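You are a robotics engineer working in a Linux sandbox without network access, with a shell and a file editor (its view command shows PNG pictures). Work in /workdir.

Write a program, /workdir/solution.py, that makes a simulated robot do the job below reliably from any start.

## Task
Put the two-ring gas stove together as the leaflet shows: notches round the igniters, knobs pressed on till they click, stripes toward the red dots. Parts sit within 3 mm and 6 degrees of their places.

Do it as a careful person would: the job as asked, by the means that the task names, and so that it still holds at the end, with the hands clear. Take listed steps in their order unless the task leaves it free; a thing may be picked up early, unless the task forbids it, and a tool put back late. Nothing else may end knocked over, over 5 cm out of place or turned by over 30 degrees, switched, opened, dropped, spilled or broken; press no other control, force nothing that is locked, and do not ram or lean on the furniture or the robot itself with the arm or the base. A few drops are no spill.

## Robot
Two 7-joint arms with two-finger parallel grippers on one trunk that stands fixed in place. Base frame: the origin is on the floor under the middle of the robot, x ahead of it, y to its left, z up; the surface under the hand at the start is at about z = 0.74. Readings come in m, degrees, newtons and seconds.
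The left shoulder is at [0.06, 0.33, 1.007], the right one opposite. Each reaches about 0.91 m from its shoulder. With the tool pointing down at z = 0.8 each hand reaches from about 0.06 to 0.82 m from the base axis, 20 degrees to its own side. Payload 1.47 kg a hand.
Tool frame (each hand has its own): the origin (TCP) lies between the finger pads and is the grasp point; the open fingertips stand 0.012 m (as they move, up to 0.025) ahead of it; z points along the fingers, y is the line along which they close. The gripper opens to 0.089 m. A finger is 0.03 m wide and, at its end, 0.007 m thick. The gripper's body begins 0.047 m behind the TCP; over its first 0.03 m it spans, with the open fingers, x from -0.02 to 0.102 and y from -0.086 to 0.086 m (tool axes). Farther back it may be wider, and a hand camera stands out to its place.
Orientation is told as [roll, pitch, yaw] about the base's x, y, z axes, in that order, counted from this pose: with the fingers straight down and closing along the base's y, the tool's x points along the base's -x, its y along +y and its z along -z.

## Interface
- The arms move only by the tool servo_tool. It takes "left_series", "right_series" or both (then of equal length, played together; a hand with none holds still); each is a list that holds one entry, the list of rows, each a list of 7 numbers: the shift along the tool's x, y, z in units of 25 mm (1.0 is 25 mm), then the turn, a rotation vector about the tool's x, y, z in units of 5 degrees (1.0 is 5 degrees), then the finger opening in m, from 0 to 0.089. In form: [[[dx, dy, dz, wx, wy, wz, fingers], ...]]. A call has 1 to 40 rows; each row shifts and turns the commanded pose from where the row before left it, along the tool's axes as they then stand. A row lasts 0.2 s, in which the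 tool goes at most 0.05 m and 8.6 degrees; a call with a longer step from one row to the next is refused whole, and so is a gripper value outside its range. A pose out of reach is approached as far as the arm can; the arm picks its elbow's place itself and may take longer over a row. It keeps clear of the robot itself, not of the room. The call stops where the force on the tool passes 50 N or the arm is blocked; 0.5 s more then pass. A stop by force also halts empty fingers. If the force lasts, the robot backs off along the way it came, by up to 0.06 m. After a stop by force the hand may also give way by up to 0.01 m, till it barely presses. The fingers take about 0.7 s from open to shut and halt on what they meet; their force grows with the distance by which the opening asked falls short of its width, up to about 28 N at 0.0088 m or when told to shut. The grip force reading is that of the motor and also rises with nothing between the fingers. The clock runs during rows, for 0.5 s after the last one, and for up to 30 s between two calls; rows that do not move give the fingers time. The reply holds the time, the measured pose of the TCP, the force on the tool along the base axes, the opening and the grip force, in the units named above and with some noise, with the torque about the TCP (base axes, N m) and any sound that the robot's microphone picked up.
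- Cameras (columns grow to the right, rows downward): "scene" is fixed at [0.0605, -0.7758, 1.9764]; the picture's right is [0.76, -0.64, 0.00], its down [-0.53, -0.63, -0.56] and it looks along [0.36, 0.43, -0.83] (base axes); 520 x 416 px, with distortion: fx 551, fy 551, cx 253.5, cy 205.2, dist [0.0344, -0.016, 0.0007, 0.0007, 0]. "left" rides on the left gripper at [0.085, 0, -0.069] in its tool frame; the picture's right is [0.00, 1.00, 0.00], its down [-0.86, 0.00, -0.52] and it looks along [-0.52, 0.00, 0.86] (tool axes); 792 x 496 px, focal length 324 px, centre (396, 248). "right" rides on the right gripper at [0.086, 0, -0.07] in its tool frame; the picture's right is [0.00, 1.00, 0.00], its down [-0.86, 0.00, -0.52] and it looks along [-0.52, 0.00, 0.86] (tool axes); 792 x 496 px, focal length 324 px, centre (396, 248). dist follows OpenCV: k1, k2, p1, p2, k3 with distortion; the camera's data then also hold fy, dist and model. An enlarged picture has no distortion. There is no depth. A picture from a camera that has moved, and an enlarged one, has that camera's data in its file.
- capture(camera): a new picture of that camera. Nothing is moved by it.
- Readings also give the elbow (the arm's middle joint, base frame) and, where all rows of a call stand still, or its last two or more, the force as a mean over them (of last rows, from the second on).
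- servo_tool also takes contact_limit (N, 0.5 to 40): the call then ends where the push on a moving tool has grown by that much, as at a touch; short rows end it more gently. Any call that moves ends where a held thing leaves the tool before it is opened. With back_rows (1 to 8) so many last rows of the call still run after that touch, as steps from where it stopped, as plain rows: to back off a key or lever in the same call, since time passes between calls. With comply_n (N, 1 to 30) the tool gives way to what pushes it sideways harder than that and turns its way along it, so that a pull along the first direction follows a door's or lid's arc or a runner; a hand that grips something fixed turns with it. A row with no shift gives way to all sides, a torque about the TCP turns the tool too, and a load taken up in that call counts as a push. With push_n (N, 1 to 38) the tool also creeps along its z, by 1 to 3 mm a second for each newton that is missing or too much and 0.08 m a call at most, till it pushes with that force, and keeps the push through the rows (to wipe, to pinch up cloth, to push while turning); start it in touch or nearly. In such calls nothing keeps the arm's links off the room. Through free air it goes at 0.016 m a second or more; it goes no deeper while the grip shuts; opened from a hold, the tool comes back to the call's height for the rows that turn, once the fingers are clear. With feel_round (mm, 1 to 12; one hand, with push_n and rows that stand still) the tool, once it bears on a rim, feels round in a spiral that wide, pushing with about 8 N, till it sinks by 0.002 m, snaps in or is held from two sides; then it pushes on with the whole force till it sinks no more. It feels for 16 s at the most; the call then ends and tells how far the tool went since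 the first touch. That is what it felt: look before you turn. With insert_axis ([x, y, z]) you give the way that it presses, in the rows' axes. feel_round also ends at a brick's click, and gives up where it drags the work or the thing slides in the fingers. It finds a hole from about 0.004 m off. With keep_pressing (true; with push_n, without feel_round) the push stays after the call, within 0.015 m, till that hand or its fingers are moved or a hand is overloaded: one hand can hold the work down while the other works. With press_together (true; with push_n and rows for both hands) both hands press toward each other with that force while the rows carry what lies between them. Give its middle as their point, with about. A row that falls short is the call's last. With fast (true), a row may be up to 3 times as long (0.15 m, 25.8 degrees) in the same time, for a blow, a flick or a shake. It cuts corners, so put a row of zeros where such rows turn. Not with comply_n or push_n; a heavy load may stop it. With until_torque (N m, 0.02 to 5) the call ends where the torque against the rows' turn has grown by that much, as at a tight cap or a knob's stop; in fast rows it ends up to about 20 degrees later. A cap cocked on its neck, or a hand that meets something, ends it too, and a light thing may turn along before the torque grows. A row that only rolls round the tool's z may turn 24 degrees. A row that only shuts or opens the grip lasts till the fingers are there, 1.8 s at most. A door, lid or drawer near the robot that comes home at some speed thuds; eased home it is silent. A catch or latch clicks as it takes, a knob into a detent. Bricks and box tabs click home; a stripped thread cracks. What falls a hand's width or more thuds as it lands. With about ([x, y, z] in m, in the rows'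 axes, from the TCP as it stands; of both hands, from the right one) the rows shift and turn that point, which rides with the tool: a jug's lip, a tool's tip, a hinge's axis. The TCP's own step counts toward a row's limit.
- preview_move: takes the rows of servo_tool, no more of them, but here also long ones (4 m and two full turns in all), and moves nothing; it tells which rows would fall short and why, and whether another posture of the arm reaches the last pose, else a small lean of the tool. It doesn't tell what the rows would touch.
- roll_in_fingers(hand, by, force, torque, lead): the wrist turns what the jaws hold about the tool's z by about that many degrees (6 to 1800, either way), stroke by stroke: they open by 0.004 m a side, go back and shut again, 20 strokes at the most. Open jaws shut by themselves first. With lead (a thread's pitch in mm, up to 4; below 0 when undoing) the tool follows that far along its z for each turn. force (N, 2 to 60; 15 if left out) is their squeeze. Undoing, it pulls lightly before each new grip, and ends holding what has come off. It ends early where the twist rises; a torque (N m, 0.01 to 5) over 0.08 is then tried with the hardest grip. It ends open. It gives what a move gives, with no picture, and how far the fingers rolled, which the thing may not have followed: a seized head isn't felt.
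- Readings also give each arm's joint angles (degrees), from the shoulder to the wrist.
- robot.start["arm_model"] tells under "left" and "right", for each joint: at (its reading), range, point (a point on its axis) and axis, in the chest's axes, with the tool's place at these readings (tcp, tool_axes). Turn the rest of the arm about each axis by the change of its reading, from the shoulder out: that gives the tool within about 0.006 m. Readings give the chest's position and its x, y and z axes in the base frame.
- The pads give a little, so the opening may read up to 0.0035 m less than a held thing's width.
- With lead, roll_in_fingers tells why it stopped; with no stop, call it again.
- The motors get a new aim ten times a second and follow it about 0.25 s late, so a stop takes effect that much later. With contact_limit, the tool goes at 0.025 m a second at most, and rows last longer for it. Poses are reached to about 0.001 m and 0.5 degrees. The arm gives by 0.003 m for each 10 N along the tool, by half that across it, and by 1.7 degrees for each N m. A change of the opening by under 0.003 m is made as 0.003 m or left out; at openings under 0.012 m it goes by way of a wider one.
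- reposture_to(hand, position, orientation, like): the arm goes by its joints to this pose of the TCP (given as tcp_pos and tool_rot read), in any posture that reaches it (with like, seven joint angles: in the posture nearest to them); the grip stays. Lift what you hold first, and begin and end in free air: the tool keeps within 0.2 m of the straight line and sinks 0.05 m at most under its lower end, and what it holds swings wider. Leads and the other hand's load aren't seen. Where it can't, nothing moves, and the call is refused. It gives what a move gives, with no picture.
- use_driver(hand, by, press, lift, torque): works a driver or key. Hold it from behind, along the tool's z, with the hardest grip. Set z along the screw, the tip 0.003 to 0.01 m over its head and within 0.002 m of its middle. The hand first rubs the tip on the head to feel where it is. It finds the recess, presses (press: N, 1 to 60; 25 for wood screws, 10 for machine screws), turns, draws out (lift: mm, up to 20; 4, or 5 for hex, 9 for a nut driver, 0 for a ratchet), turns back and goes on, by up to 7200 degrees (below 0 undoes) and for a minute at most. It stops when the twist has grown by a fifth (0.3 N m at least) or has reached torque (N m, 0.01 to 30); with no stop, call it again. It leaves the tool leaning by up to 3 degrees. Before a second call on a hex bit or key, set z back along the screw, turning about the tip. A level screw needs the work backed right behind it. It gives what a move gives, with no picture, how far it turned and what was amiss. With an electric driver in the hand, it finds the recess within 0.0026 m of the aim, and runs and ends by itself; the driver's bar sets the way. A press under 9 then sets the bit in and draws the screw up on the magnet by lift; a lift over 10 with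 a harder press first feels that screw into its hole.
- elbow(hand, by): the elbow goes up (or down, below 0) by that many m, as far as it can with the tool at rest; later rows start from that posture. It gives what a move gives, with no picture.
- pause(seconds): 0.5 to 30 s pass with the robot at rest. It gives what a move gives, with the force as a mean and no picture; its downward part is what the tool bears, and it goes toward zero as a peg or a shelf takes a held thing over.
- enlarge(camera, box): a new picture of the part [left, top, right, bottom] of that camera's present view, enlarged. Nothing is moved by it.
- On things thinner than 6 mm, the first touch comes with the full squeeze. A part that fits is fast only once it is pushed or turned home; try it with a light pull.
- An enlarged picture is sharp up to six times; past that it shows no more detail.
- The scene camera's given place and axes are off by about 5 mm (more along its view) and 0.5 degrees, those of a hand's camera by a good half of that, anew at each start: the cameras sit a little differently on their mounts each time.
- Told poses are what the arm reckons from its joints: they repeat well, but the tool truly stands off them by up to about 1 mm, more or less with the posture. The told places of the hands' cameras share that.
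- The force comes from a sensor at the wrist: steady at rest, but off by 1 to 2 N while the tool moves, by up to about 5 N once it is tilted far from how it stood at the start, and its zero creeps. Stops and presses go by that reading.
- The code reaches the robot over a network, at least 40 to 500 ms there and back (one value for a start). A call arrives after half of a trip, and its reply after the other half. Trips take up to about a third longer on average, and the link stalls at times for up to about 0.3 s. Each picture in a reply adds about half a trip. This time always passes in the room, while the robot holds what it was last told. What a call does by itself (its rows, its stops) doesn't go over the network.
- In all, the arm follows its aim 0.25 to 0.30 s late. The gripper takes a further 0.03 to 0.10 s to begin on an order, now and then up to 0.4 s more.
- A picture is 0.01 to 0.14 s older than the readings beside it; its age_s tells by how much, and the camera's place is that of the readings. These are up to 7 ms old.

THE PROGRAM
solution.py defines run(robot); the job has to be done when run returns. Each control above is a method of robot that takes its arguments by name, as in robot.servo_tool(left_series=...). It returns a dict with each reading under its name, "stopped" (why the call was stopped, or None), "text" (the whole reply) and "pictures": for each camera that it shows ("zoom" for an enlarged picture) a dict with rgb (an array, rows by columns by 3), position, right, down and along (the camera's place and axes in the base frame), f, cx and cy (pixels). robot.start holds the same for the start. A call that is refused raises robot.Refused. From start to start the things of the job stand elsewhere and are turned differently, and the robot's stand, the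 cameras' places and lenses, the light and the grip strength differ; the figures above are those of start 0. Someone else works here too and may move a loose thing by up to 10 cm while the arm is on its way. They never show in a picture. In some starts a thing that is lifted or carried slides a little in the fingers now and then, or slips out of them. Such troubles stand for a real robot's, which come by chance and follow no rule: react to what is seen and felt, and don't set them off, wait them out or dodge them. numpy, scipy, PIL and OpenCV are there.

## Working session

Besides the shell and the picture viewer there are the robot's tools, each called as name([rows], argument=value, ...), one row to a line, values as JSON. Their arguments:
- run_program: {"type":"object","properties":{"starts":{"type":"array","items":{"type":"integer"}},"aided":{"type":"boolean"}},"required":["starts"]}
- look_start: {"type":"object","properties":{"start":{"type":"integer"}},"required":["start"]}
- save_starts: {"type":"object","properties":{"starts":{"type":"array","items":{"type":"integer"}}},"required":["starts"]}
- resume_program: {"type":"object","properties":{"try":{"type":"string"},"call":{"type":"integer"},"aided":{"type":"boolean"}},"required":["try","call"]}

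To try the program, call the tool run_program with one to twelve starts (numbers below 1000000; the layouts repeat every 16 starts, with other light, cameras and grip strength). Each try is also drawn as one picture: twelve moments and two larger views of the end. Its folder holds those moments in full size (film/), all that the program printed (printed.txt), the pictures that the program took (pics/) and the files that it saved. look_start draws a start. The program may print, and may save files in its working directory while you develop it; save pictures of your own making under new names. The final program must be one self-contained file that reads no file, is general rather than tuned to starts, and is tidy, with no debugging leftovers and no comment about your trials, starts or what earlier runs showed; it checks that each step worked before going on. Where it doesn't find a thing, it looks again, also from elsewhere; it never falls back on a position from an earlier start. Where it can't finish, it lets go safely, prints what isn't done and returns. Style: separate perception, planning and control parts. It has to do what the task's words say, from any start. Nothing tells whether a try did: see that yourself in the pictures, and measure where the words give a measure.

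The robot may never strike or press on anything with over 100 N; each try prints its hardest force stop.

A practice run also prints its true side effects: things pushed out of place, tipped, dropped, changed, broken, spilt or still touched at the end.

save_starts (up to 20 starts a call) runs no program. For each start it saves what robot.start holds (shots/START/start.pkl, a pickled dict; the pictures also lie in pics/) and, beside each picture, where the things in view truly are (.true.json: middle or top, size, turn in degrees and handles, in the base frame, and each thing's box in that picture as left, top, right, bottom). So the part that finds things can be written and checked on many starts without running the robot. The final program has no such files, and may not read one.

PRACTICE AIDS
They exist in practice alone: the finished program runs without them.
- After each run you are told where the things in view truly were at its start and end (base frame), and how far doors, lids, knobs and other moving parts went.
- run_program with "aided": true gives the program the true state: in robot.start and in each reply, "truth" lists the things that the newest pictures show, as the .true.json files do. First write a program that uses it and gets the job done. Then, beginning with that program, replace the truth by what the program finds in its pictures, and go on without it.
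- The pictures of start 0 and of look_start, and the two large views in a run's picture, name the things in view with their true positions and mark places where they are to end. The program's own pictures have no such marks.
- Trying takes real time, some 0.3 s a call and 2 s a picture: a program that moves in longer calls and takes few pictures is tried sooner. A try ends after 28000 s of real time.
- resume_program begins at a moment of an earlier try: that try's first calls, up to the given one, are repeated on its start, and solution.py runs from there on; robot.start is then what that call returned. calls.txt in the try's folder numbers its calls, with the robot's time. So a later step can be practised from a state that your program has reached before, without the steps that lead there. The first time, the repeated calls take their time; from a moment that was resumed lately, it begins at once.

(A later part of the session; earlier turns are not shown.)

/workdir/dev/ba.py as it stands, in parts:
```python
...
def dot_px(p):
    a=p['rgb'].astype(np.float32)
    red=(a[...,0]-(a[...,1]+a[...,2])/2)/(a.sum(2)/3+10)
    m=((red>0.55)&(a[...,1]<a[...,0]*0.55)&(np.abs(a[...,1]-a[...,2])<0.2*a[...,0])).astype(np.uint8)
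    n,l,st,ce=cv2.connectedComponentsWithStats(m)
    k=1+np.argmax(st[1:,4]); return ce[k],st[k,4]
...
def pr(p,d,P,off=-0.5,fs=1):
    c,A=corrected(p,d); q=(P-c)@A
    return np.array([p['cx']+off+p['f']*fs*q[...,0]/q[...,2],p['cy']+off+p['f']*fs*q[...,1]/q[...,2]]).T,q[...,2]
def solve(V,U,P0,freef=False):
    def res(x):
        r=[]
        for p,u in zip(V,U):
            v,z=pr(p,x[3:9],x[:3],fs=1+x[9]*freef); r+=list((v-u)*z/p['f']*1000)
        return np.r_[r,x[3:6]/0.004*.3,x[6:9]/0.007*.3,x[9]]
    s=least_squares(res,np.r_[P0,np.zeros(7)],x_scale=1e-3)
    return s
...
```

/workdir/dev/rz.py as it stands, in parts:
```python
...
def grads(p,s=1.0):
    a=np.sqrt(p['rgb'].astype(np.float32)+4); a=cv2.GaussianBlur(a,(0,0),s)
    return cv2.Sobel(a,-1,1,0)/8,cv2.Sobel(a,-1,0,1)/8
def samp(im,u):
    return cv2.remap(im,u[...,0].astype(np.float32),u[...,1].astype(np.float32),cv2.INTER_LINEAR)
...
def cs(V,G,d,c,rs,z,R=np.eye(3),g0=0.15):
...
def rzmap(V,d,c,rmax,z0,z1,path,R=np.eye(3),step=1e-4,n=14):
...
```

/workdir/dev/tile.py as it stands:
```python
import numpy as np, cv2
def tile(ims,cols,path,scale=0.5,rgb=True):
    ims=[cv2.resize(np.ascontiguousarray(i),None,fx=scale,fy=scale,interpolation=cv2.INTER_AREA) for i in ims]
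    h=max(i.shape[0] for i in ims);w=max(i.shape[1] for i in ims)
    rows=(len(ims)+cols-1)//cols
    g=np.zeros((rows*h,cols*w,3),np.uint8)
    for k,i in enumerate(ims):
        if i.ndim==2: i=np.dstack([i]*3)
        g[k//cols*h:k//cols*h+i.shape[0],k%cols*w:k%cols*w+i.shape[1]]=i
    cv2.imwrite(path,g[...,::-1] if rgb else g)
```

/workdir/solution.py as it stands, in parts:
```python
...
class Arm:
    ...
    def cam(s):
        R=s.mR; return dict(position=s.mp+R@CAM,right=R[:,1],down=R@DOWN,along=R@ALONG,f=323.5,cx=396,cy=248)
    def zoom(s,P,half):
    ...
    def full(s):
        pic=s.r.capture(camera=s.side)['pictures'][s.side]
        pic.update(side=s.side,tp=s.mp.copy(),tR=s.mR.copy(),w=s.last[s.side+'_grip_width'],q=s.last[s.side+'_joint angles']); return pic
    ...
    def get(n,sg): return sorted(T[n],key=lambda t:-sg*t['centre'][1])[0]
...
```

View /workdir/tmp/a.png

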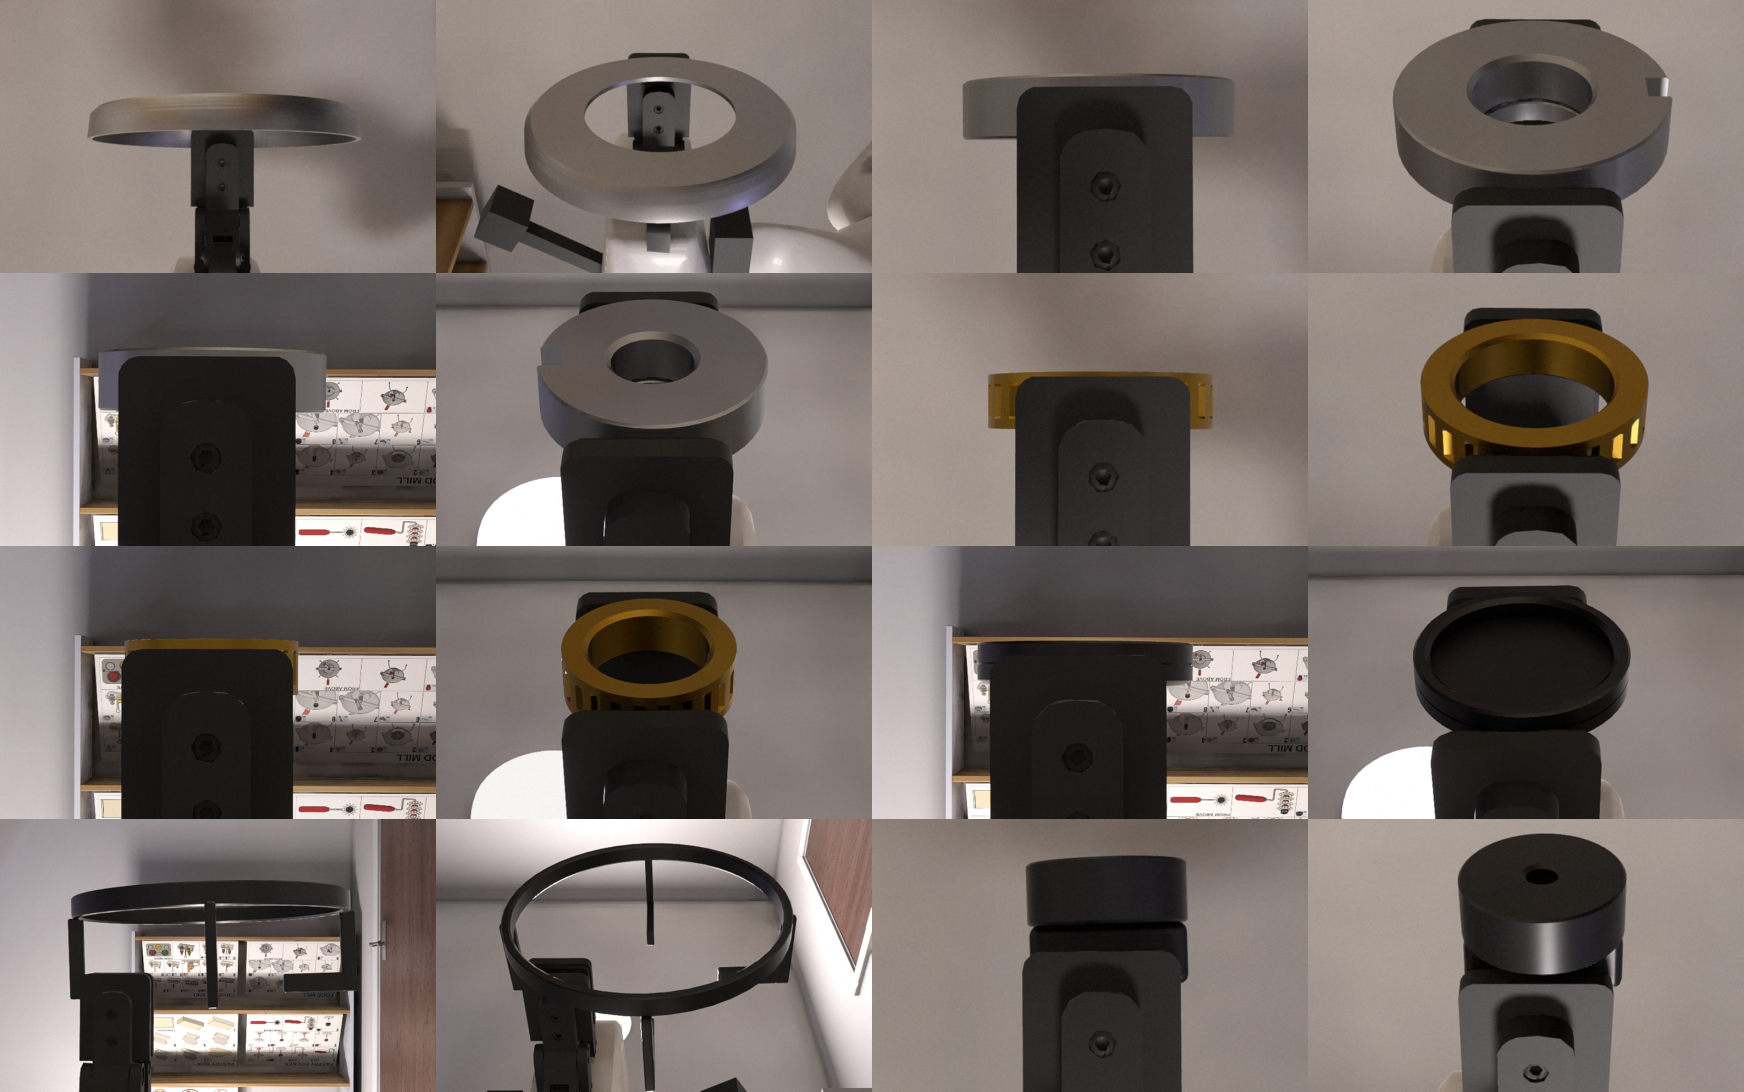

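```bash
cd /workdir; cat > dev/dims.py <<'EOF'
import sys; sys.path.insert(0,'dev')
from rz import *
o=pickle.load(open('runs/008_start10/parts.pkl','rb')); k=pickle.load(open('runs/007_start10/calib.pkl','rb'))
D={}
for side,sg in (('left',1),('right',-1)):
    V=k[side+'dot']; s=solve(V,[dot_px(p)[0] for p in V],np.array([.462,.05+.09*sg,.79])); D[side]=s.x[3:9]
def centre(V,d,c,circ):
    best=None
    for s,rg,st in ((6,3,1),(2.5,1.2,.4),(1.2,.4,.133),(1,.12,.04)):
        G=[grads(p,s) for p in V]; g=np.arange(-rg,rg+1e-6,st)/1000
        c=max((c+[a,b,0] for a in g for b in g),key=lambda q:sum(cs(V,G,d,q,[r/1000],z/1000,g0=.5)[0] for r,z in circ))
    return c
J=[('drip dish','left',[.372,.474,.749],[(58,13),(32,1.5)],.061,.016),('drip dish','right',[.442,-.386,.749],[(58,13),(32,1.5)],.061,.016),
('large burner head','left',[.471,.307,.749],[(28.7,12),(13,17)],.031,.02),('small burner head','right',[.492,-.219,.749],[(23.3,12),(7.6,17)],.026,.02),
('large flame ring','left',[.557,.32,.749],[(23.3,11),(17.5,11)],.026,.014),('small flame ring','right',[.566,-.255,.749],[(17.9,11),(12,11)],.021,.014),
('small burner lid','right',[.652,-.22,.749],[(22,6)],.025,.012),('round pan support','right',[.621,-.387,.749],[(64,7),(60,7)],.068,.012),
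('stove knob','left',[.337,.088,.740],[(17,12)],.02,.016),('stove knob','right',[.393,-.261,.749],[(17,12)],.02,.016)]
for n,side,c,circ,rm,zm in J:
    V=o[n+side+'lying']; c=centre(V,D[side],np.array(c),circ); print(n,side,c*1000)
    rzmap(V,D[side],c,rm,-.003,zm,None,n=10)
V=k['rightseat']; c=centre(V,D['right'],np.array([.5447,-.0433,.7966]),[(29.4,3.5),(31,2)]); print('seatR',c*1000); rzmap(V,D['right'],c,.034,-.003,.016,None,n=12)
EOF
time python3 dev/dims.py
```

```text
drip dish left [371.36 472.73 749.  ]
[(57.9, 13.0, 0.89), (31.9, 2.1, 0.87), (55.8, 13.0, 0.82), (53.1, 1.6, 0.8), (58.8, 9.1, 0.69), (30.7, 1.3, 0.66), (30.8, -0.6, 0.66), (30.4, 2.2, 0.66), (30.3, 4.0, 0.63), (56.7, 15.7, 0.62)]
drip dish right [ 441.73 -385.87  749.  ]
[(57.7, 12.4, 0.89), (31.7, 1.5, 0.87), (55.5, 12.3, 0.84), (53.0, 0.6, 0.82), (56.6, 9.9, 0.73), (58.6, 8.3, 0.71), (54.2, -3.0, 0.66), (57.2, 4.5, 0.63), (55.1, -2.0, 0.61), (57.7, 2.3, 0.58)]
large burner head left [470.21 305.77 749.  ]
[(12.7, 17.3, 0.88), (28.4, 12.4, 0.82), (15.9, 16.8, 0.75), (15.4, 17.3, 0.75), (15.9, 12.5, 0.7), (13.0, 11.9, 0.65), (12.4, 1.7, 0.62), (13.1, 10.6, 0.61), (13.4, 8.5, 0.61), (11.5, 3.4, 0.57)]
small burner head right [ 491.45 -219.99  749.  ]
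[(12.1, 15.6, 0.63), (8.2, 17.1, 0.62), (8.3, 15.7, 0.59), (8.6, 16.4, 0.59), (12.0, 17.0, 0.59), (12.2, 11.7, 0.57), (8.7, 11.4, 0.57), (9.1, 10.5, 0.56), (23.4, 12.1, 0.55), (9.8, 9.3, 0.52)]
large flame ring left [556.23 318.44 749.  ]
[(23.4, 11.3, 0.88), (17.5, 11.3, 0.86), (16.6, 10.1, 0.82), (16.5, 1.3, 0.56), (16.4, 13.0, 0.56), (17.0, -0.2, 0.55), (17.7, -1.7, 0.54), (15.2, 3.5, 0.54), (24.3, 2.6, 0.52), (14.1, 5.0, 0.46)]
small flame ring right [ 565.49 -255.31  749.  ]
[(17.9, 11.0, 0.87), (13.4, 11.2, 0.84), (12.5, 9.9, 0.81), (12.8, 0.5, 0.59), (12.4, 1.3, 0.58), (13.7, -1.7, 0.57), (18.4, 1.4, 0.52), (18.5, 4.2, 0.51), (10.8, 3.5, 0.47), (13.0, -3.0, 0.47)]
small burner lid right [ 651.45 -219.9   749.  ]
[(21.8, 9.3, 0.62), (22.1, 6.8, 0.61), (22.3, 4.4, 0.58), (22.6, 1.0, 0.57), (22.8, 6.1, 0.5), (20.6, 9.1, 0.44), (21.3, -1.8, 0.44), (20.7, -2.7, 0.43), (23.9, 4.2, 0.42), (23.3, 2.5, 0.42)]
round pan support right [ 620.84 -386.24  749.  ]
[(63.3, 8.2, 0.81), (58.7, 2.7, 0.77), (59.6, 0.4, 0.77), (60.1, -0.5, 0.76), (59.9, 7.6, 0.74), (62.7, -3.0, 0.73), (60.3, 9.4, 0.73), (61.6, 4.6, 0.63), (58.7, 11.2, 0.62), (57.1, 11.8, 0.61)]
stove knob left [336.53  86.77 740.  ]
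[(16.9, 12.6, 0.77), (16.5, 13.4, 0.75), (17.5, 1.8, 0.58), (17.1, 6.4, 0.5), (1.6, 15.9, 0.43), (4.3, 9.8, 0.41), (15.5, 10.1, 0.41), (1.4, 1.6, 0.41), (4.2, 8.4, 0.41), (3.5, 10.6, 0.4)]
stove knob right [ 392.57 -261.09  749.  ]
[(16.8, 13.0, 0.71), (17.4, 2.2, 0.56), (17.0, 10.5, 0.54), (17.1, 6.8, 0.5), (17.1, 5.8, 0.5), (5.9, -3.0, 0.48), (6.3, -2.5, 0.47), (6.5, -0.8, 0.47), (5.8, 12.1, 0.47), (5.8, 13.0, 0.47)]
seatR [544.34 -42.93 796.6 ]
[(3.9, 11.8, 0.9), (1.8, 7.7, 0.8), (29.2, 3.3, 0.78), (2.7, 6.7, 0.76), (2.3, 9.9, 0.73), (7.4, 12.3, 0.73), (30.7, 1.8, 0.71), (2.6, 13.7, 0.66), (8.0, 3.8, 0.59), (8.2, 7.8, 0.57), (1.0, 15.9, 0.57), (1.3, 14.6, 0.56)]
real	0m30.572s
user	0m30.009s
sys	0m0.692s
```

```bash
cd /workdir; cat > dev/rect.py <<'EOF'
import sys; sys.path.insert(0,'dev')
from rz import *
from tile import tile
o=pickle.load(open('runs/008_start10/parts.pkl','rb')); k=pickle.load(open('runs/007_start10/calib.pkl','rb'))
D={}
for side,sg in (('left',1),('right',-1)):
    V=k[side+'dot']; s=solve(V,[dot_px(p)[0] for p in V],np.array([.462,.05+.09*sg,.79])); D[side]=s.x[3:9]
def rect(p,c,ax,ay,x0,x1,y0,y1,n=420):
    xs=np.linspace(x0,x1,n); ys=np.linspace(y0,y1,int(n*(y1-y0)/(x1-x0))); X,Y=np.meshgrid(xs,ys)
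    P=np.array(c)/1000+(X[...,None]*ax+Y[...,None]*ay)/1000
    u=pr(p,D[p['side']],P.reshape(-1,3))[0].reshape(*X.shape,2)
    im=samp(p['rgb'],u); im=(255*(im/255.)**.6).astype(np.uint8)
    st=5 if x1-x0>30 else 2
    for x in range(int(np.ceil(x0/st))*st,int(x1)+1,st):
        j=int((x-x0)/(x1-x0)*(n-1)); im[::4,j]=(0,255,0); cv2.putText(im,str(x),(j,10),0,.35,(255,0,0))
    for y in range(int(np.ceil(y0/st))*st,int(y1)+1,st):
        i=int((y-y0)/(y1-y0)*(len(ys)-1)); im[i,::4]=(0,255,0); cv2.putText(im,str(y),(0,i),0,.35,(255,0,0))
    return im
def ax(a): a=np.radians(a); return np.array([np.cos(a),np.sin(a),0]),np.array([-np.sin(a),np.cos(a),0])
Z=np.array([0,0,1.]); ims=[]
ims.append(rect(o['large burner headleftlying'][0],[470.21,305.77,761.4],*ax(-215),14,34,-10,10))
ims.append(rect(o['small burner headrightlying'][0],[491.45,-219.99,761.1],*ax(-145),10,30,-10,10))
ims.append(rect(o['stove knobrightlying'][0],[392.57,-261.09,775],*ax(0),-20,20,-20,20))
ims.append(rect(o['stove knobrightlying'][1],[392.57,-261.09,775],*ax(0),-20,20,-20,20))
ims.append(rect(o['round pan supportrightlying'][0],[620.84,-386.24,795],*ax(57),20,70,-25,25))
ims.append(rect(o['round pan supportrightlying'][1],[620.84,-386.24,795],*ax(57),20,70,-25,25))
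a,b=ax(57); ims.append(rect(o['round pan supportrightlying'][3],[620.84,-386.24,749]+b*-2,a,Z,20,70,0,50))
a,b=ax(147); ims.append(rect(o['round pan supportrightlying'][2],[620.84,-386.24,749]+b*-2,a,Z,20,70,0,50))
for side,c in (('left',[544.17,141.47,796.75]),('right',[544.34,-42.93,796.6])):
    ims.append(rect(k[side+'seat'][8],c,ax(180)[0],Z,10,36,0,26))
ims.append(rect(k['leftdot'][8],[422.3,141.5,796.75],ax(180)[0],Z,-13,13,-4,22))
ims.append(rect(o['small burner lidrightlying'][3],[651.45,-219.9,749],ax(90)[0],Z,4,30,-8,18))
tile(ims,4,'tmp/a.png',1)
EOF
python3 dev/rect.py
```

```text
(no output)
```

View /workdir/tmp/a.png

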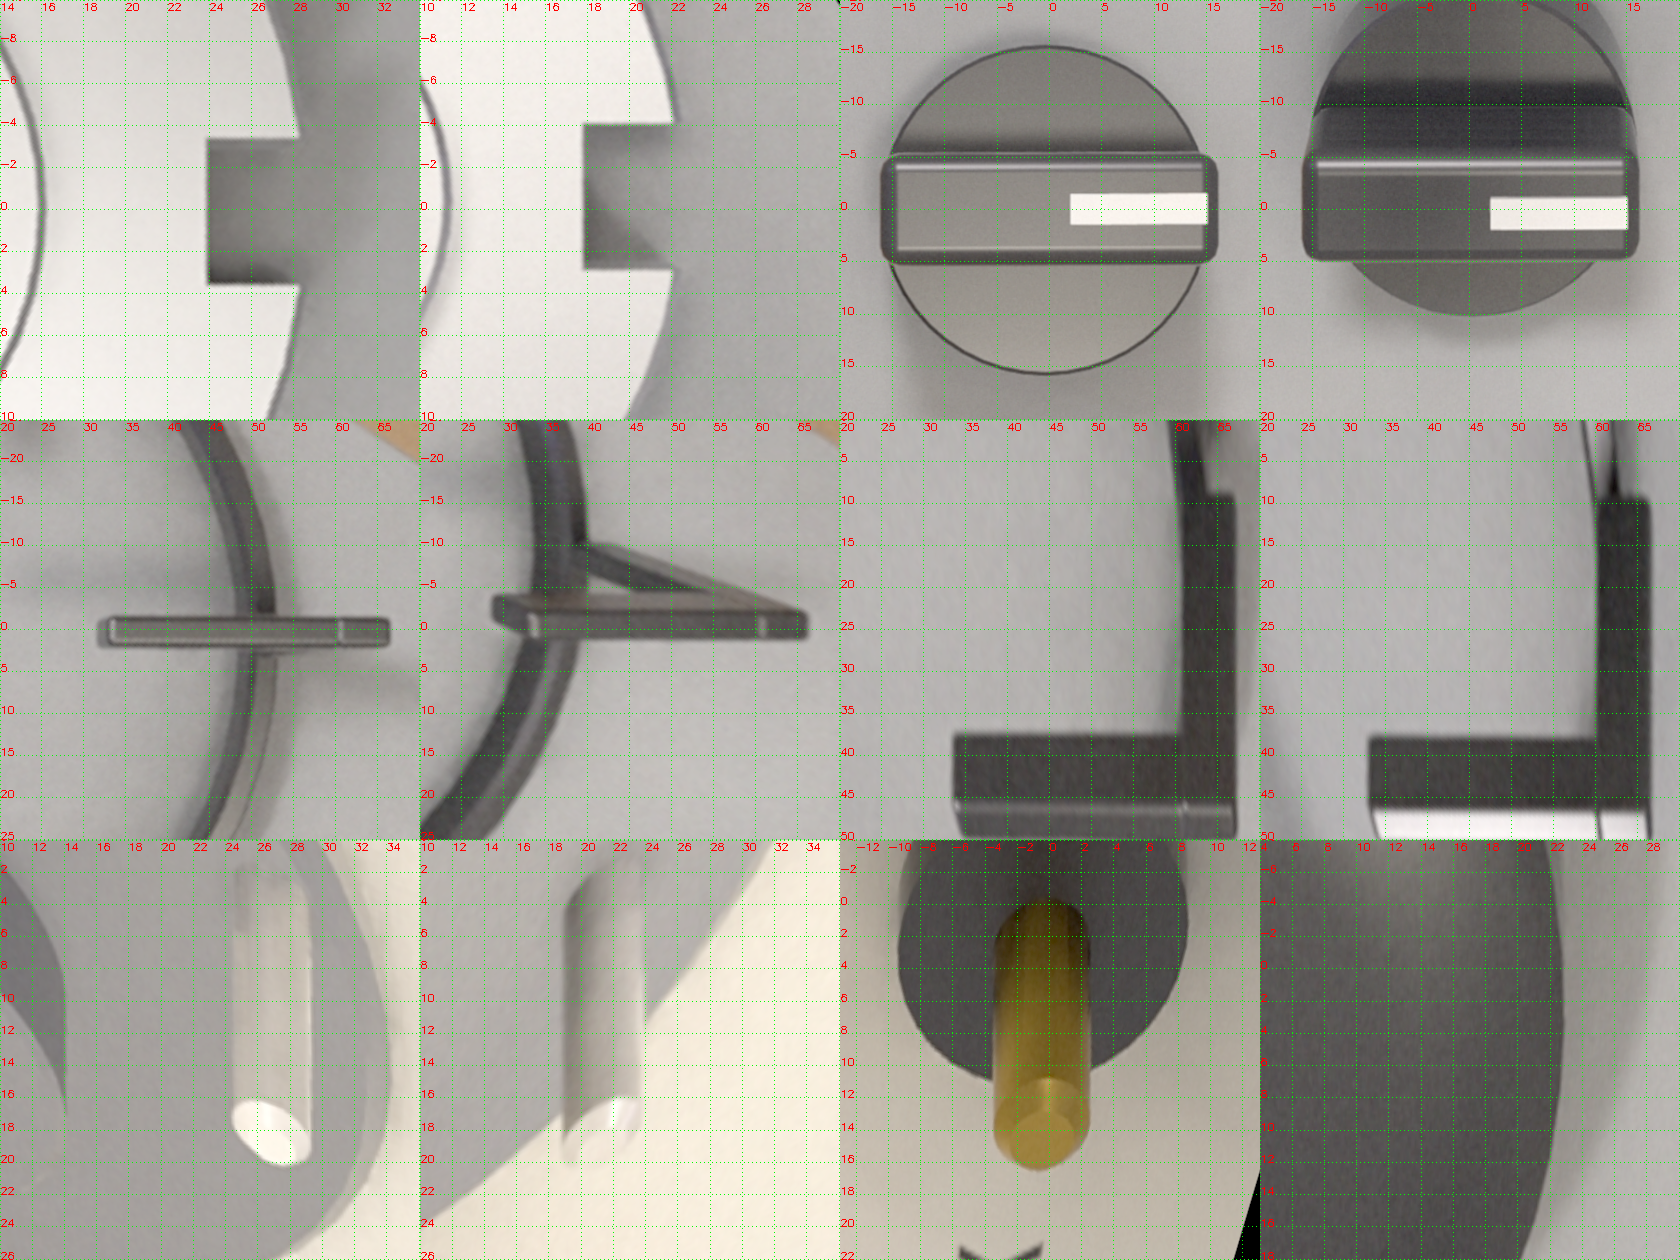

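```bash
cd /workdir; mkdir -p src
cat > src/a_geometry.py <<'EOF'
"""Put a two-ring gas stove together, in the order of its leaflet.

Parts of this file: geometry, shapes of the things, perception, planning, control, and the job.
Poses are 4x4 matrices in the base frame; lengths are in m and angles in degrees, except in the
tables of shapes, which are in mm.
"""
import itertools
import math
from dataclasses import dataclass, field
from functools import cached_property

import cv2
import numpy as np
from scipy.optimize import least_squares
from scipy.spatial.transform import Rotation

MM = 0.001


class Setback(Exception):
    """A step didn't work; it can be tried again after a new look."""


# ======================================================================================
# Geometry
# ======================================================================================

def frame(position=(0, 0, 0), rotation=np.eye(3)):
    pose = np.eye(4)
    pose[:3, :3], pose[:3, 3] = rotation, position
    return pose


def turn(axis, degrees):
    return frame(rotation=Rotation.from_euler(axis, degrees, degrees=True).as_matrix())


def inverse(pose):
    return frame(-pose[:3, :3].T @ pose[:3, 3], pose[:3, :3].T)


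def carried(pose, points):
    return np.asarray(points) @ pose[:3, :3].T + pose[:3, 3]


def moved(pose, by):
    return frame(by) @ pose


def raised(pose, by):
    return moved(pose, (0, 0, by))


def level(position, yaw=0.0):
    return frame(position) @ turn("z", yaw)


def yaw_of(pose):
    return math.degrees(math.atan2(pose[1, 0] - pose[0, 1], pose[0, 0] + pose[1, 1]))


def tilt_of(pose):
    return math.degrees(math.acos(min(1.0, pose[2, 2])))


def bearing(vector):
    return math.degrees(math.atan2(vector[1], vector[0]))


def wrapped(degrees, period=360.0):
    return (degrees + period / 2) % period - period / 2


def apart(a, b):
    """Distance between two poses, seen from above."""
    return float(np.linalg.norm(a[:2, 3] - b[:2, 3]))


def rotation_between(a, b):
    """Rotation vector, in degrees and in a's axes, that turns pose a into pose b."""
    return Rotation.from_matrix(a[:3, :3].T @ b[:3, :3]).as_rotvec(degrees=True)


FINGERS_DOWN = frame(rotation=np.diag([-1.0, 1.0, -1.0]))


def tool_pose(position, yaw, pitch=0.0):
    """The tool pointing down, then pitched about its closing line (camera side up) and yawed."""
    return level(position, yaw) @ turn("y", pitch) @ FINGERS_DOWN


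EOF
cat > src/b_shapes.py <<'EOF'
# ======================================================================================
# Shapes: edges to look for, and solids that hide things and must not be hit
# ======================================================================================

class Shape:
    """circles: (r, z[, x, y]); lines: (from, to); tubes: (inner r, outer r, z0, z1[, x, y]);
    boxes: (low corner, high corner). All in mm. Lines are the marks that show the yaw."""

    def __init__(self, circles=(), lines=(), tubes=(), boxes=(), spacing=2.5, line_spacing=2.5):
        points, tangents = [np.zeros((0, 3))], [np.zeros((0, 3))]
        for radius, z, x, y in ((*circle, 0, 0)[:4] for circle in circles):
            angles = np.linspace(0, 2 * np.pi, max(16, int(2 * np.pi * radius / spacing)), endpoint=False)
            cos, sin, zero = np.cos(angles), np.sin(angles), np.zeros_like(angles)
            points.append(np.c_[x + radius * cos, y + radius * sin, z + zero])
            tangents.append(np.c_[-sin, cos, zero])
        round_count = sum(map(len, points))
        for start, end in np.array(lines, float).reshape(-1, 2, 3):
            length = np.linalg.norm(end - start)
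            count = max(2, int(length / line_spacing))
            points.append(start + np.outer((np.arange(count) + 0.5) / count, end - start))
            tangents.append(np.tile((end - start) / length, (count, 1)))
        self.points, self.tangents = np.vstack(points) * MM, np.vstack(tangents)
        self.is_mark = np.arange(len(self.points)) >= round_count
        self.tubes = np.array([(*tube, 0, 0)[:6] for tube in tubes], float).reshape(-1, 6) * MM
        self.boxes = np.array(boxes, float).reshape(-1, 2, 3) * MM

    @cached_property
    def middle(self):
        return (self.points.min(0) + self.points.max(0)) / 2

    @cached_property
    def radius(self):
        return float(np.linalg.norm(self.points - self.middle, axis=1).max())

    def distance(self, points):
        """Distance from points, in the shape's frame, to the nearest solid; below 0 inside."""
        nearest = np.full(points.shape[:-1], np.inf)
        gaps = [np.maximum(low - points, points - high) for low, high in self.boxes]
        for inner, outer, z0, z1, x, y in self.tubes:
            r, z = np.hypot(points[..., 0] - x, points[..., 1] - y), points[..., 2]
            radial = np.maximum(r - outer, inner - r) if inner else r - outer
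            gaps.append(np.stack([radial, np.maximum(z0 - z, z - z1)], -1))
        for gap in gaps:
            outside = np.linalg.norm(np.maximum(gap, 0), axis=-1)
            nearest = np.minimum(nearest, outside + np.minimum(gap.max(-1), 0))
        return nearest

    def hides(self, points, eye, skin):
        """Which points the solids, grown by skin, hide from the eye (all in the shape's frame)."""
        rays = eye - points
        rays[np.abs(rays) < 1e-9] = 1e-9
        first = 1.2 * MM / np.linalg.norm(rays, axis=1)
        hidden = np.zeros(len(points), bool)
        for low, high in self.boxes:
            a, b = (low - skin - points) / rays, (high + skin - points) / rays
            hidden |= np.maximum(np.minimum(a, b).max(1), first) < np.minimum(np.maximum(a, b).min(1), 1)
        for inner, outer, z0, z1, x, y in self.tubes:
            a, b = (z0 - skin - points[:, 2]) / rays[:, 2], (z1 + skin - points[:, 2]) / rays[:, 2]
            enter, leave = np.maximum(np.minimum(a, b), first), np.minimum(np.maximum(a, b), 1)
            start, way = points[:, :2] - (x, y), rays[:, :2]
            closest = np.clip(-(start * way).sum(1) / (way * way).sum(1), enter, leave)
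            radii = np.array([np.linalg.norm(start + way * t[:, None], axis=1) for t in (enter, leave, closest)])
            hidden |= (enter < leave) & (radii.min(0) < outer + skin) & (radii.max(0) > inner - skin)
        return hidden


def outline(x0, x1, y0, y1, z):
    corners = [(x0, y0, z), (x1, y0, z), (x1, y1, z), (x0, y1, z)]
    return list(zip(corners, corners[1:] + corners[:1]))


def quartered(pairs):
    """Pairs of points, repeated in the four quarter turns about z."""
    turns = [turn("z", 90 * i)[:3, :3] for i in range(4)]
    return [np.array(pair) @ rotation.T for pair in pairs for rotation in turns]


def dish_shape():
    return Shape(circles=[(57.8, 12.7), (55.6, 12.7), (31.8, 1.6), (53.0, 1.2)], spacing=4,
                 tubes=[(55.6, 57.8, 3, 12.7), (31.8, 55.6, 0, 1.4)])


def head_shape(radius, spigot, bore, notch):
    rim = radius - 0.7
    shape = Shape(circles=[(radius, 0.4), (radius - 0.2, 11.9), (spigot, 12), (spigot - 0.2, 16.8), (bore, 17)],
                  lines=[((notch, -3.5, 12), (notch, 3.5, 12))]
                  + [((notch, y, 12), (rim, y, 12)) for y in (-3.5, 3.5)], line_spacing=0.5,
                  tubes=[(bore, radius, 0, 12), (bore, spigot, 12, 17)])
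    keep = shape.is_mark | (shape.points[:, 0] < notch * MM) | (np.abs(shape.points[:, 1]) > 4 * MM)
    shape.points, shape.tangents, shape.is_mark = shape.points[keep], shape.tangents[keep], shape.is_mark[keep]
    return shape


def ring_shape(radius, bore):
    return Shape(circles=[(radius, 11), (radius, 0), (bore + 1, 11), (bore, 10), (bore, 1)], spacing=2,
                 tubes=[(bore, radius, 0, 11)])


def lid_shape(radius):
    shape = Shape(circles=[(radius, 0), (radius - 0.1, 6.6)], spacing=1.5, tubes=[(0, radius, 0, 6.6)])
    return shape


def support_shape():
    arm = [((32, y, z), (66, y, z)) for y in (-1.9, 1.9) for z in (38, 46)]
    post = [((x, y, 9), (x, y, top)) for y in (-1.9, 1.9) for x, top in ((60, 38), (66, 46))]
    prongs = quartered([((32, -1.9, 38), (66, 1.9, 46)), ((60, -1.9, 8), (66, 1.9, 38))])
    return Shape(circles=[(63.6, 0), (63.6, 8), (59.8, 8), (59.8, 0)], lines=quartered(arm + post), spacing=5,
                 line_spacing=4, tubes=[(59.8, 63.6, 0, 8)], boxes=[(p.min(0), p.max(0)) for p in prongs])


def knob_shape():
    foot = [((-14, y, 13), (14, y, 13)) for y in (-5.5, 5.5)]
    return Shape(circles=[(17, 0), (16.9, 12.8)], spacing=1.5, line_spacing=1.5,
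                 lines=outline(2, 15, -1.5, 1.5, 26) + outline(-15.7, 15.7, -5.2, 5.2, 25.3) + foot,
                 tubes=[(0, 17, 0, 13)], boxes=[((-15.7, -5.2, 13), (15.7, 5.2, 25.3))])


def seat_shape(spigot, igniter):
    """A burner's seat on the stove; the igniter stands on its -x side."""
    return Shape(circles=[(30.9, 0), (30.9, 2), (29.3, 3.5), (spigot, 3.5), (spigot, 12), (spigot - 0.6, 12.5),
                          (spigot - 4, 12.2), (2.2, 18, -igniter, 0)],
                 tubes=[(0, 30.9, 0, 2), (0, 29.3, 2, 3.5), (spigot - 4, spigot, 3.5, 12.2),
                        (0, 2.2, 3.5, 18.5, -igniter, 0)])


# The stove's frame: on its top, midway between the red dots; x to the back, y to the large burner.
BURNER_Y = {"large": 93.0, "small": -93.0}
SEAT_X, STEM_X = 96.5, -25.2
STOVE_HEIGHT = 56.5
STOVE = Shape(circles=[(r, z, x, y) for y in BURNER_Y.values()
                       for r, z, x in ((30.9, 2, SEAT_X), (9, 2, STEM_X), (4, 0, 0))],
              lines=outline(-55, 201, -188, 188, -1), line_spacing=12,
              boxes=[((-57, -190, -STOVE_HEIGHT), (203, 190, 0)), ((203, -140, -45), (218, -110, -15))])
SEATS = {"large": seat_shape(12, 26.7), "small": seat_shape(8, 21.2)}
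STEM = Shape(circles=[(9, 0), (9, 2), (3, 2), (3, 13.2), (2.1, 14.4), (4, 0, -STEM_X, 0)], spacing=1,
             tubes=[(0, 9, 0, 2), (0, 3, 2, 13.4)])
BOARD_HEIGHT = 8.8
BOARD = Shape(lines=outline(-165, 165, -122.5, 122.5, BOARD_HEIGHT - 1), line_spacing=10,
              boxes=[((-166, -124, 0), (166, 124, BOARD_HEIGHT))])


@dataclass(eq=False)
class Body:
    """A shape at a pose."""
    shape: Shape
    pose: np.ndarray


# The hand, in its tool frame.
OPEN = 0.089


def finger_tip(width):
    """How far the fingertips stand ahead of the TCP; the fingers swing on 55 mm links."""
    return math.sqrt(0.055 ** 2 - (width / 2 - 0.009) ** 2) - 0.030


def hand_shape(width):
    gap, tip = width / 2 / MM, finger_tip(width) / MM
    finger = [((-15, gap, tip - 45), (15, gap + 7, tip)), ((-9, gap + 7, tip - 50), (9, gap + 14, tip - 8)),
              ((-18, gap, -47), (18, gap + 36, tip - 42))]
    mirrored = [((low[0], -high[1], low[2]), (high[0], -low[1], high[2])) for low, high in finger]
    return Shape(boxes=finger + mirrored)


EOF
cat > src/e_control.py <<'EOF'
# ======================================================================================
# Control
# ======================================================================================

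class Arm:
    """One arm with its gripper and camera. It keeps the measured pose and the commanded one (aim)."""

    ROW_SHIFT, ROW_TURN, ROWS_A_CALL = 0.025, 5.0, 40

    def __init__(self, robot, side):
        self.robot, self.side = robot, side
        self.build = ArmBuild(robot.start, side)
        self._read(robot.start)
        self.aim, self.opening = self.pose.copy(), OPEN
        picture = robot.start["pictures"][side]
        axes = Rotation.from_matrix(np.column_stack([picture[name] for name in ("right", "down", "along")]))
        self.mount = inverse(self.pose) @ frame(picture["position"], axes.as_matrix())
        self.lens = View(picture, self.mount)

    def _read(self, reply):
        side = self.side
        self.pose = frame(reply[f"{side}_tcp_pos"]) @ turn("xyz", reply[f"{side}_tool_rot"]) @ FINGERS_DOWN
        self.width, self.joints = reply[f"{side}_grip_width"], reply[f"{side}_joint angles"]
        self.stopped, self.text = reply["stopped"], reply["text"]

    # ---- pictures

    def capture(self):
        picture = self.robot.capture(camera=self.side)["pictures"][self.side]
        return View(picture, self.pose @ self.mount, [Body(hand_shape(self.width), self.pose)])

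    def enlarge(self, body, margin):
        """A picture that the body fills, with a margin round it."""
        points = carried(inverse(self.pose) @ body.pose, body.shape.points)
        pixels, depth = self.lens.placed(self.mount).project(points)
        size = self.lens.size
        low, high = pixels.min(0), pixels.max(0)
        half = size / 2 * np.clip(((high - low + 2 * margin * self.lens.f / depth.min()) / size).max(), 1 / 6, 1)
        middle = np.clip((low + high) / 2, half, size - half)
        box = [int(round(value)) for value in (*(middle - half), *(middle + half))]
        picture = self.robot.enlarge(camera=self.side, box=box)["pictures"]["zoom"]
        return View(picture, self.pose @ self.mount, [Body(hand_shape(self.width), self.pose)])

    # ---- moves

    def _rows(self, goals, step, step_turn):
        rows, here, spin = [], self.aim, self.build.spin_of_joints(self.joints)
        for goal in goals:
            for pose in self.build.between(here, goal, spin, step, step_turn):
                shift = (inverse(here) @ pose)[:3, 3] / self.ROW_SHIFT
                rows.append([*map(float, shift), *map(float, rotation_between(here, pose) / self.ROW_TURN),
                             float(self.opening)])
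                here = pose
            spin = self.build.spin(goal)
        return rows

    def _still(self, count):
        return [[0, 0, 0, 0, 0, 0, float(self.opening)]] * count

    def _play(self, rows, goal, **options):
        for first in range(0, len(rows), self.ROWS_A_CALL):
            series = {f"{self.side}_series": [rows[first:first + self.ROWS_A_CALL]]}
            self._read(self.robot.servo_tool(**series, **options))
            if self.stopped:
                break
        miss = np.linalg.norm(self.pose[:3, 3] - goal[:3, 3]), np.linalg.norm(rotation_between(goal, self.pose))
        arrived = not self.stopped and miss[0] < 5 * MM and miss[1] < 2
        self.aim = goal if arrived else self.pose.copy()
        return arrived

    def _trust_readings(self, share):
        """Draw the reckoned aim toward the measured pose, so that errors don't add up."""
        rotation = Rotation.from_rotvec(rotation_between(self.aim, self.pose) * share / 2, degrees=True)
        position = self.aim[:3, 3] + share * (self.pose[:3, 3] - self.aim[:3, 3])
        self.aim = frame(position, self.aim[:3, :3] @ rotation.as_matrix())

    def move(self, *goals, opening=None, step=0.048, step_turn=8.3):
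        """Go through the poses in straight lines, in free air."""
        self.opening = self.opening if opening is None else opening
        if not self._play(self._rows(goals, step, step_turn) + self._still(1), goals[-1]):
            raise Setback(f"the {self.side} hand didn't get where it was sent ({self.stopped or 'out of reach'})")
        self._trust_readings(0.7)

    def reposture(self, pose):
        """Go to a pose high in the air by the joints, into the plain posture with the elbow up."""
        orientation = Rotation.from_matrix((pose @ FINGERS_DOWN)[:3, :3]).as_euler("xyz", degrees=True)
        self._read(self.robot.reposture_to(hand=self.side, position=pose[:3, 3].tolist(),
                                           orientation=orientation.tolist(), like=self.build.plain_joints(pose)))
        self.aim = self.pose.copy()


EOF
cat > src/d_planning.py <<'EOF'
# ======================================================================================
# Planning
# ======================================================================================

class ArmBuild:
    """What an arm can reach, from its joint model. Spin is the tool's yaw against the arm's own
    direction: 180 with the last joint mid-range (camera on the far side), 0 and 360 at its ends."""

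    def __init__(self, start, side):
        model = start["arm_model"][side]
        points, axes = np.array(model["point"]), np.array(model["axis"])
        tool_z = np.array(model["tool_axes"])[2]
        self.outward = 1 if side == "left" else -1
        self.shoulder = points[1] + start["chest position"]
        self.stretch = np.linalg.norm(points[3] - points[1]) + np.linalg.norm(points[5] - points[3]) - 8 * MM
        to_tcp = np.array(model["tcp"]) - points[5]
        self.hand_length = float(to_tcp @ tool_z)
        self.wrist_offset = float(np.linalg.norm(to_tcp - self.hand_length * tool_z))
        self.first_sign, self.last_sign = np.sign(axes[0, 2]), -np.sign(axes[6] @ tool_z)

    def _to_wrist(self, pose):
        return pose[:3, 3] - self.hand_length * pose[:3, 2] - self.shoulder

    def reserve(self, pose):
        """How much farther the arm could stretch at this tool pose."""
        wrist = self._to_wrist(pose)
        along = wrist @ pose[:3, 2]
        across = math.sqrt(max(wrist @ wrist - along ** 2, 0)) - self.wrist_offset
        return self.stretch - math.hypot(along, across)

    def spin(self, pose):
        return (yaw_of(pose @ FINGERS_DOWN) - bearing(self._to_wrist(pose))) % 360

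    def spin_of_joints(self, joints):
        return 180 + self.last_sign * joints[6]

    def bearing_of(self, point):
        return bearing(np.asarray(point) - self.shoulder)

    def plain_joints(self, pose):
        return [float(self.first_sign * bearing(self._to_wrist(pose))), -10.0, 0.0, 125.0, 0.0, 55.0,
                float(self.last_sign * (self.spin(pose) - 180))]

    def between(self, start, goal, spin, step, step_turn):
        """Poses on the straight way to the goal, turning the way round that the last joint allows."""
        yaws = [yaw_of(pose @ FINGERS_DOWN) for pose in (start, goal)]
        leans = [Rotation.from_matrix((pose @ FINGERS_DOWN @ turn("z", -yaw))[:3, :3]).as_rotvec(degrees=True)
                 for pose, yaw in zip((start, goal), yaws)]
        swing = wrapped(bearing(self._to_wrist(goal)) - bearing(self._to_wrist(start)))
        rough = self.spin(goal) - spin + swing
        yaw_change = rough + wrapped(yaws[1] - yaws[0] - rough)
        way, lean_change = goal[:3, 3] - start[:3, 3], leans[1] - leans[0]
        angle = math.hypot(yaw_change, np.linalg.norm(lean_change)) * 1.02
        angle += min(abs(yaw_change), np.linalg.norm(lean_change)) / 4
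        count = max(1, math.ceil(max(np.linalg.norm(way) / step, angle / step_turn)))
        return [frame(start[:3, 3] + way * t, Rotation.from_rotvec(leans[0] + lean_change * t, degrees=True).as_matrix())
                @ turn("z", yaws[0] + yaw_change * t) @ FINGERS_DOWN for t in np.arange(1, count + 1) / count]


def looking_at(point, mount, yaw, pitch, distance, above=12.0):
    """Tool pose whose camera sees the point that many degrees above its axis, clear of the fingers."""
    camera = tool_pose((0, 0, 0), yaw, pitch) @ mount @ turn("x", above)
    return tool_pose(point - carried(camera, (0, 0, distance)), yaw, pitch)


EOF
cat > src/c_perception.py <<'EOF'
class View:
    def __init__(self, picture, pose, blockers=()):
        self.picture, self.pose, self.blockers = picture, pose, list(blockers)
        self.rgb, self.f = picture["rgb"], picture["f"]
        self.centre = np.array([picture["cx"], picture["cy"]]) - 0.5
        self.size = np.array(self.rgb.shape[1::-1], float)
    def placed(self, pose):
        return View(self.picture, pose, self.blockers)
    def project(self, points):
        local = (points - self.pose[:3, 3]) @ self.pose[:3, :3]
        depth = np.maximum(local[..., 2], 1e-3)
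        return self.centre + self.f * local[..., :2] / depth[..., None], depth
EOF
cat > dev/tail_collect.py <<'EOF'
import pickle, random
def run(robot):
    arms=[Arm(robot,s) for s in ('left','right')]
    truth={}
    def note(rep):
        for t in rep.get('truth',[]): truth[(t['name'],round(t['centre'][0],2),round(t['centre'][1],2))]=t
    note(robot.start)
    cap=robot.capture
    out=dict(survey=[],calib=[],close=[],mount={a.side:a.mount for a in arms},start_truth=list(truth.values()))
    def pack(a,v): return dict(side=a.side,picture=v.picture,tool=a.pose.copy(),width=a.width,joints=a.joints)
    def shot(a):
        rep=robot.capture(camera=a.side); note(rep)
        return dict(side=a.side,picture=rep['pictures'][a.side],tool=a.pose.copy(),width=a.width,joints=a.joints,truth=rep['truth'])
    def home(a): return tool_pose((0.33,0.42*a.build.outward,1.06),180,15)
    for a in arms[::-1]:
        a.reposture(home(a)); print(a.side,a.joints,np.round(a.pose[:3,3],3))
    st=[t for t in truth.values() if t['name'].startswith('two')][0]
    S=level([*st['centre'][:2],0.7965],st['yaw']+90)@frame((-0.0795,0,0))
    for a in arms:
        o=a.build.outward
        for x,y in ((0.36,0.42),(0.62,0.42),(0.50,0.08)):
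            a.move(looking_at(np.array([x+.09,y*o,0.745]),a.mount,180,31,0.42)); out['survey'].append(shot(a))
        az=a.build.bearing_of(S[:3,3])
        for spin,pitch,dist in ((180,25,.2),(100,20,.24),(100,-12,.24),(180,-12,.2),(260,-12,.24),(260,20,.24)):
            a.move(looking_at(S[:3,3],a.mount,az+spin,pitch,dist)); out['calib'].append(shot(a))
        a.move(home(a))
    parts=[t for t in truth.values() if t['name'].split()[-1] in ('dish','head','ring','lid','support','knob')]
    rnd=random.Random(int(robot.start['left_tcp_pos'][0]*1e4))
    pick=[t for t in parts if t['tilt']>2]; pick=sorted(pick,key=lambda t:t['size'][0])[:3]
    pick+=rnd.sample([t for t in parts if t['tilt']<=2],5-len(pick))
    for t in sorted(pick,key=lambda t:t['centre'][1]):
        c=np.array(t['centre']); a=arms[0 if c[1]>S[1,3] else 1]; az=a.build.bearing_of(c); r=t['size'][0]/2/MM
        b=Body(Shape(circles=[(r,-t['size'][2]/2/MM),(r,t['size'][2]/2/MM)]),frame(c))
        try:
            a.move(looking_at(c,a.mount,az+180,20,0.24),opening=OPEN); e=dict(t=t,wide=shot(a),A=pack(a,a.enlarge(b,0.012)))
            for pitch in (0,10,20,30,38):
                p=tool_pose(c+[0,0,.075+t['size'][2]/2],az+180+rnd.uniform(-60,60)*(pitch==0),pitch)
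                if a.build.reserve(p)>0.012: break
            a.move(p); e['B']=pack(a,a.enlarge(b,0.012)); out['close'].append(e)
            a.move(moved(a.aim,(-.03,0,.06)))
        except Setback as ex: print('setback',ex,t)
    out['truth']=list(truth.values())
    pickle.dump(out,open('collect.pkl','wb'))
EOF
cat > dev/build.sh <<'EOF'
#!/bin/bash
cd /workdir; cat src/[a-f]_*.py > dev/lib.py; cat dev/lib.py $1 > solution.py; python3 -m py_compile solution.py && echo built
EOF
chmod +x dev/build.sh; dev/build.sh dev/tail_collect.py; python3 -c "
import sys,pickle; sys.path.insert(0,'dev')
from lib import *
d=pickle.load(open('shots/0/start.pkl','rb'))
for s in ('left','right'):
    b=ArmBuild(d,s); print(vars(b), b.spin_of_joints(d[s+'_joint angles']), b.reserve(tool_pose((.8,.3*b.outward,.8),180)), b.reserve(tool_pose((.88,.31*b.outward,.78),180,20)))
"
```

```text
built
{'outward': 1, 'shoulder': array([0.06 , 0.33 , 1.007]), 'stretch': np.float64(0.6408097624095119), 'hand_length': 0.24678483999999998, 'wrist_offset': 0.07600411951303584, 'first_sign': np.float64(-1.0), 'last_sign': np.float64(1.0)} 38.30000000000001 -0.024983721566342765 -0.02396710994751383
{'outward': -1, 'shoulder': array([ 0.06 , -0.33 ,  1.007]), 'stretch': np.float64(0.6408890164878189), 'hand_length': 0.24673334999999996, 'wrist_offset': 0.07597374031278176, 'first_sign': np.float64(1.0), 'last_sign': np.float64(-1.0)} 28.80000000000001 -0.02493171771632796 -0.02393519148104961
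```

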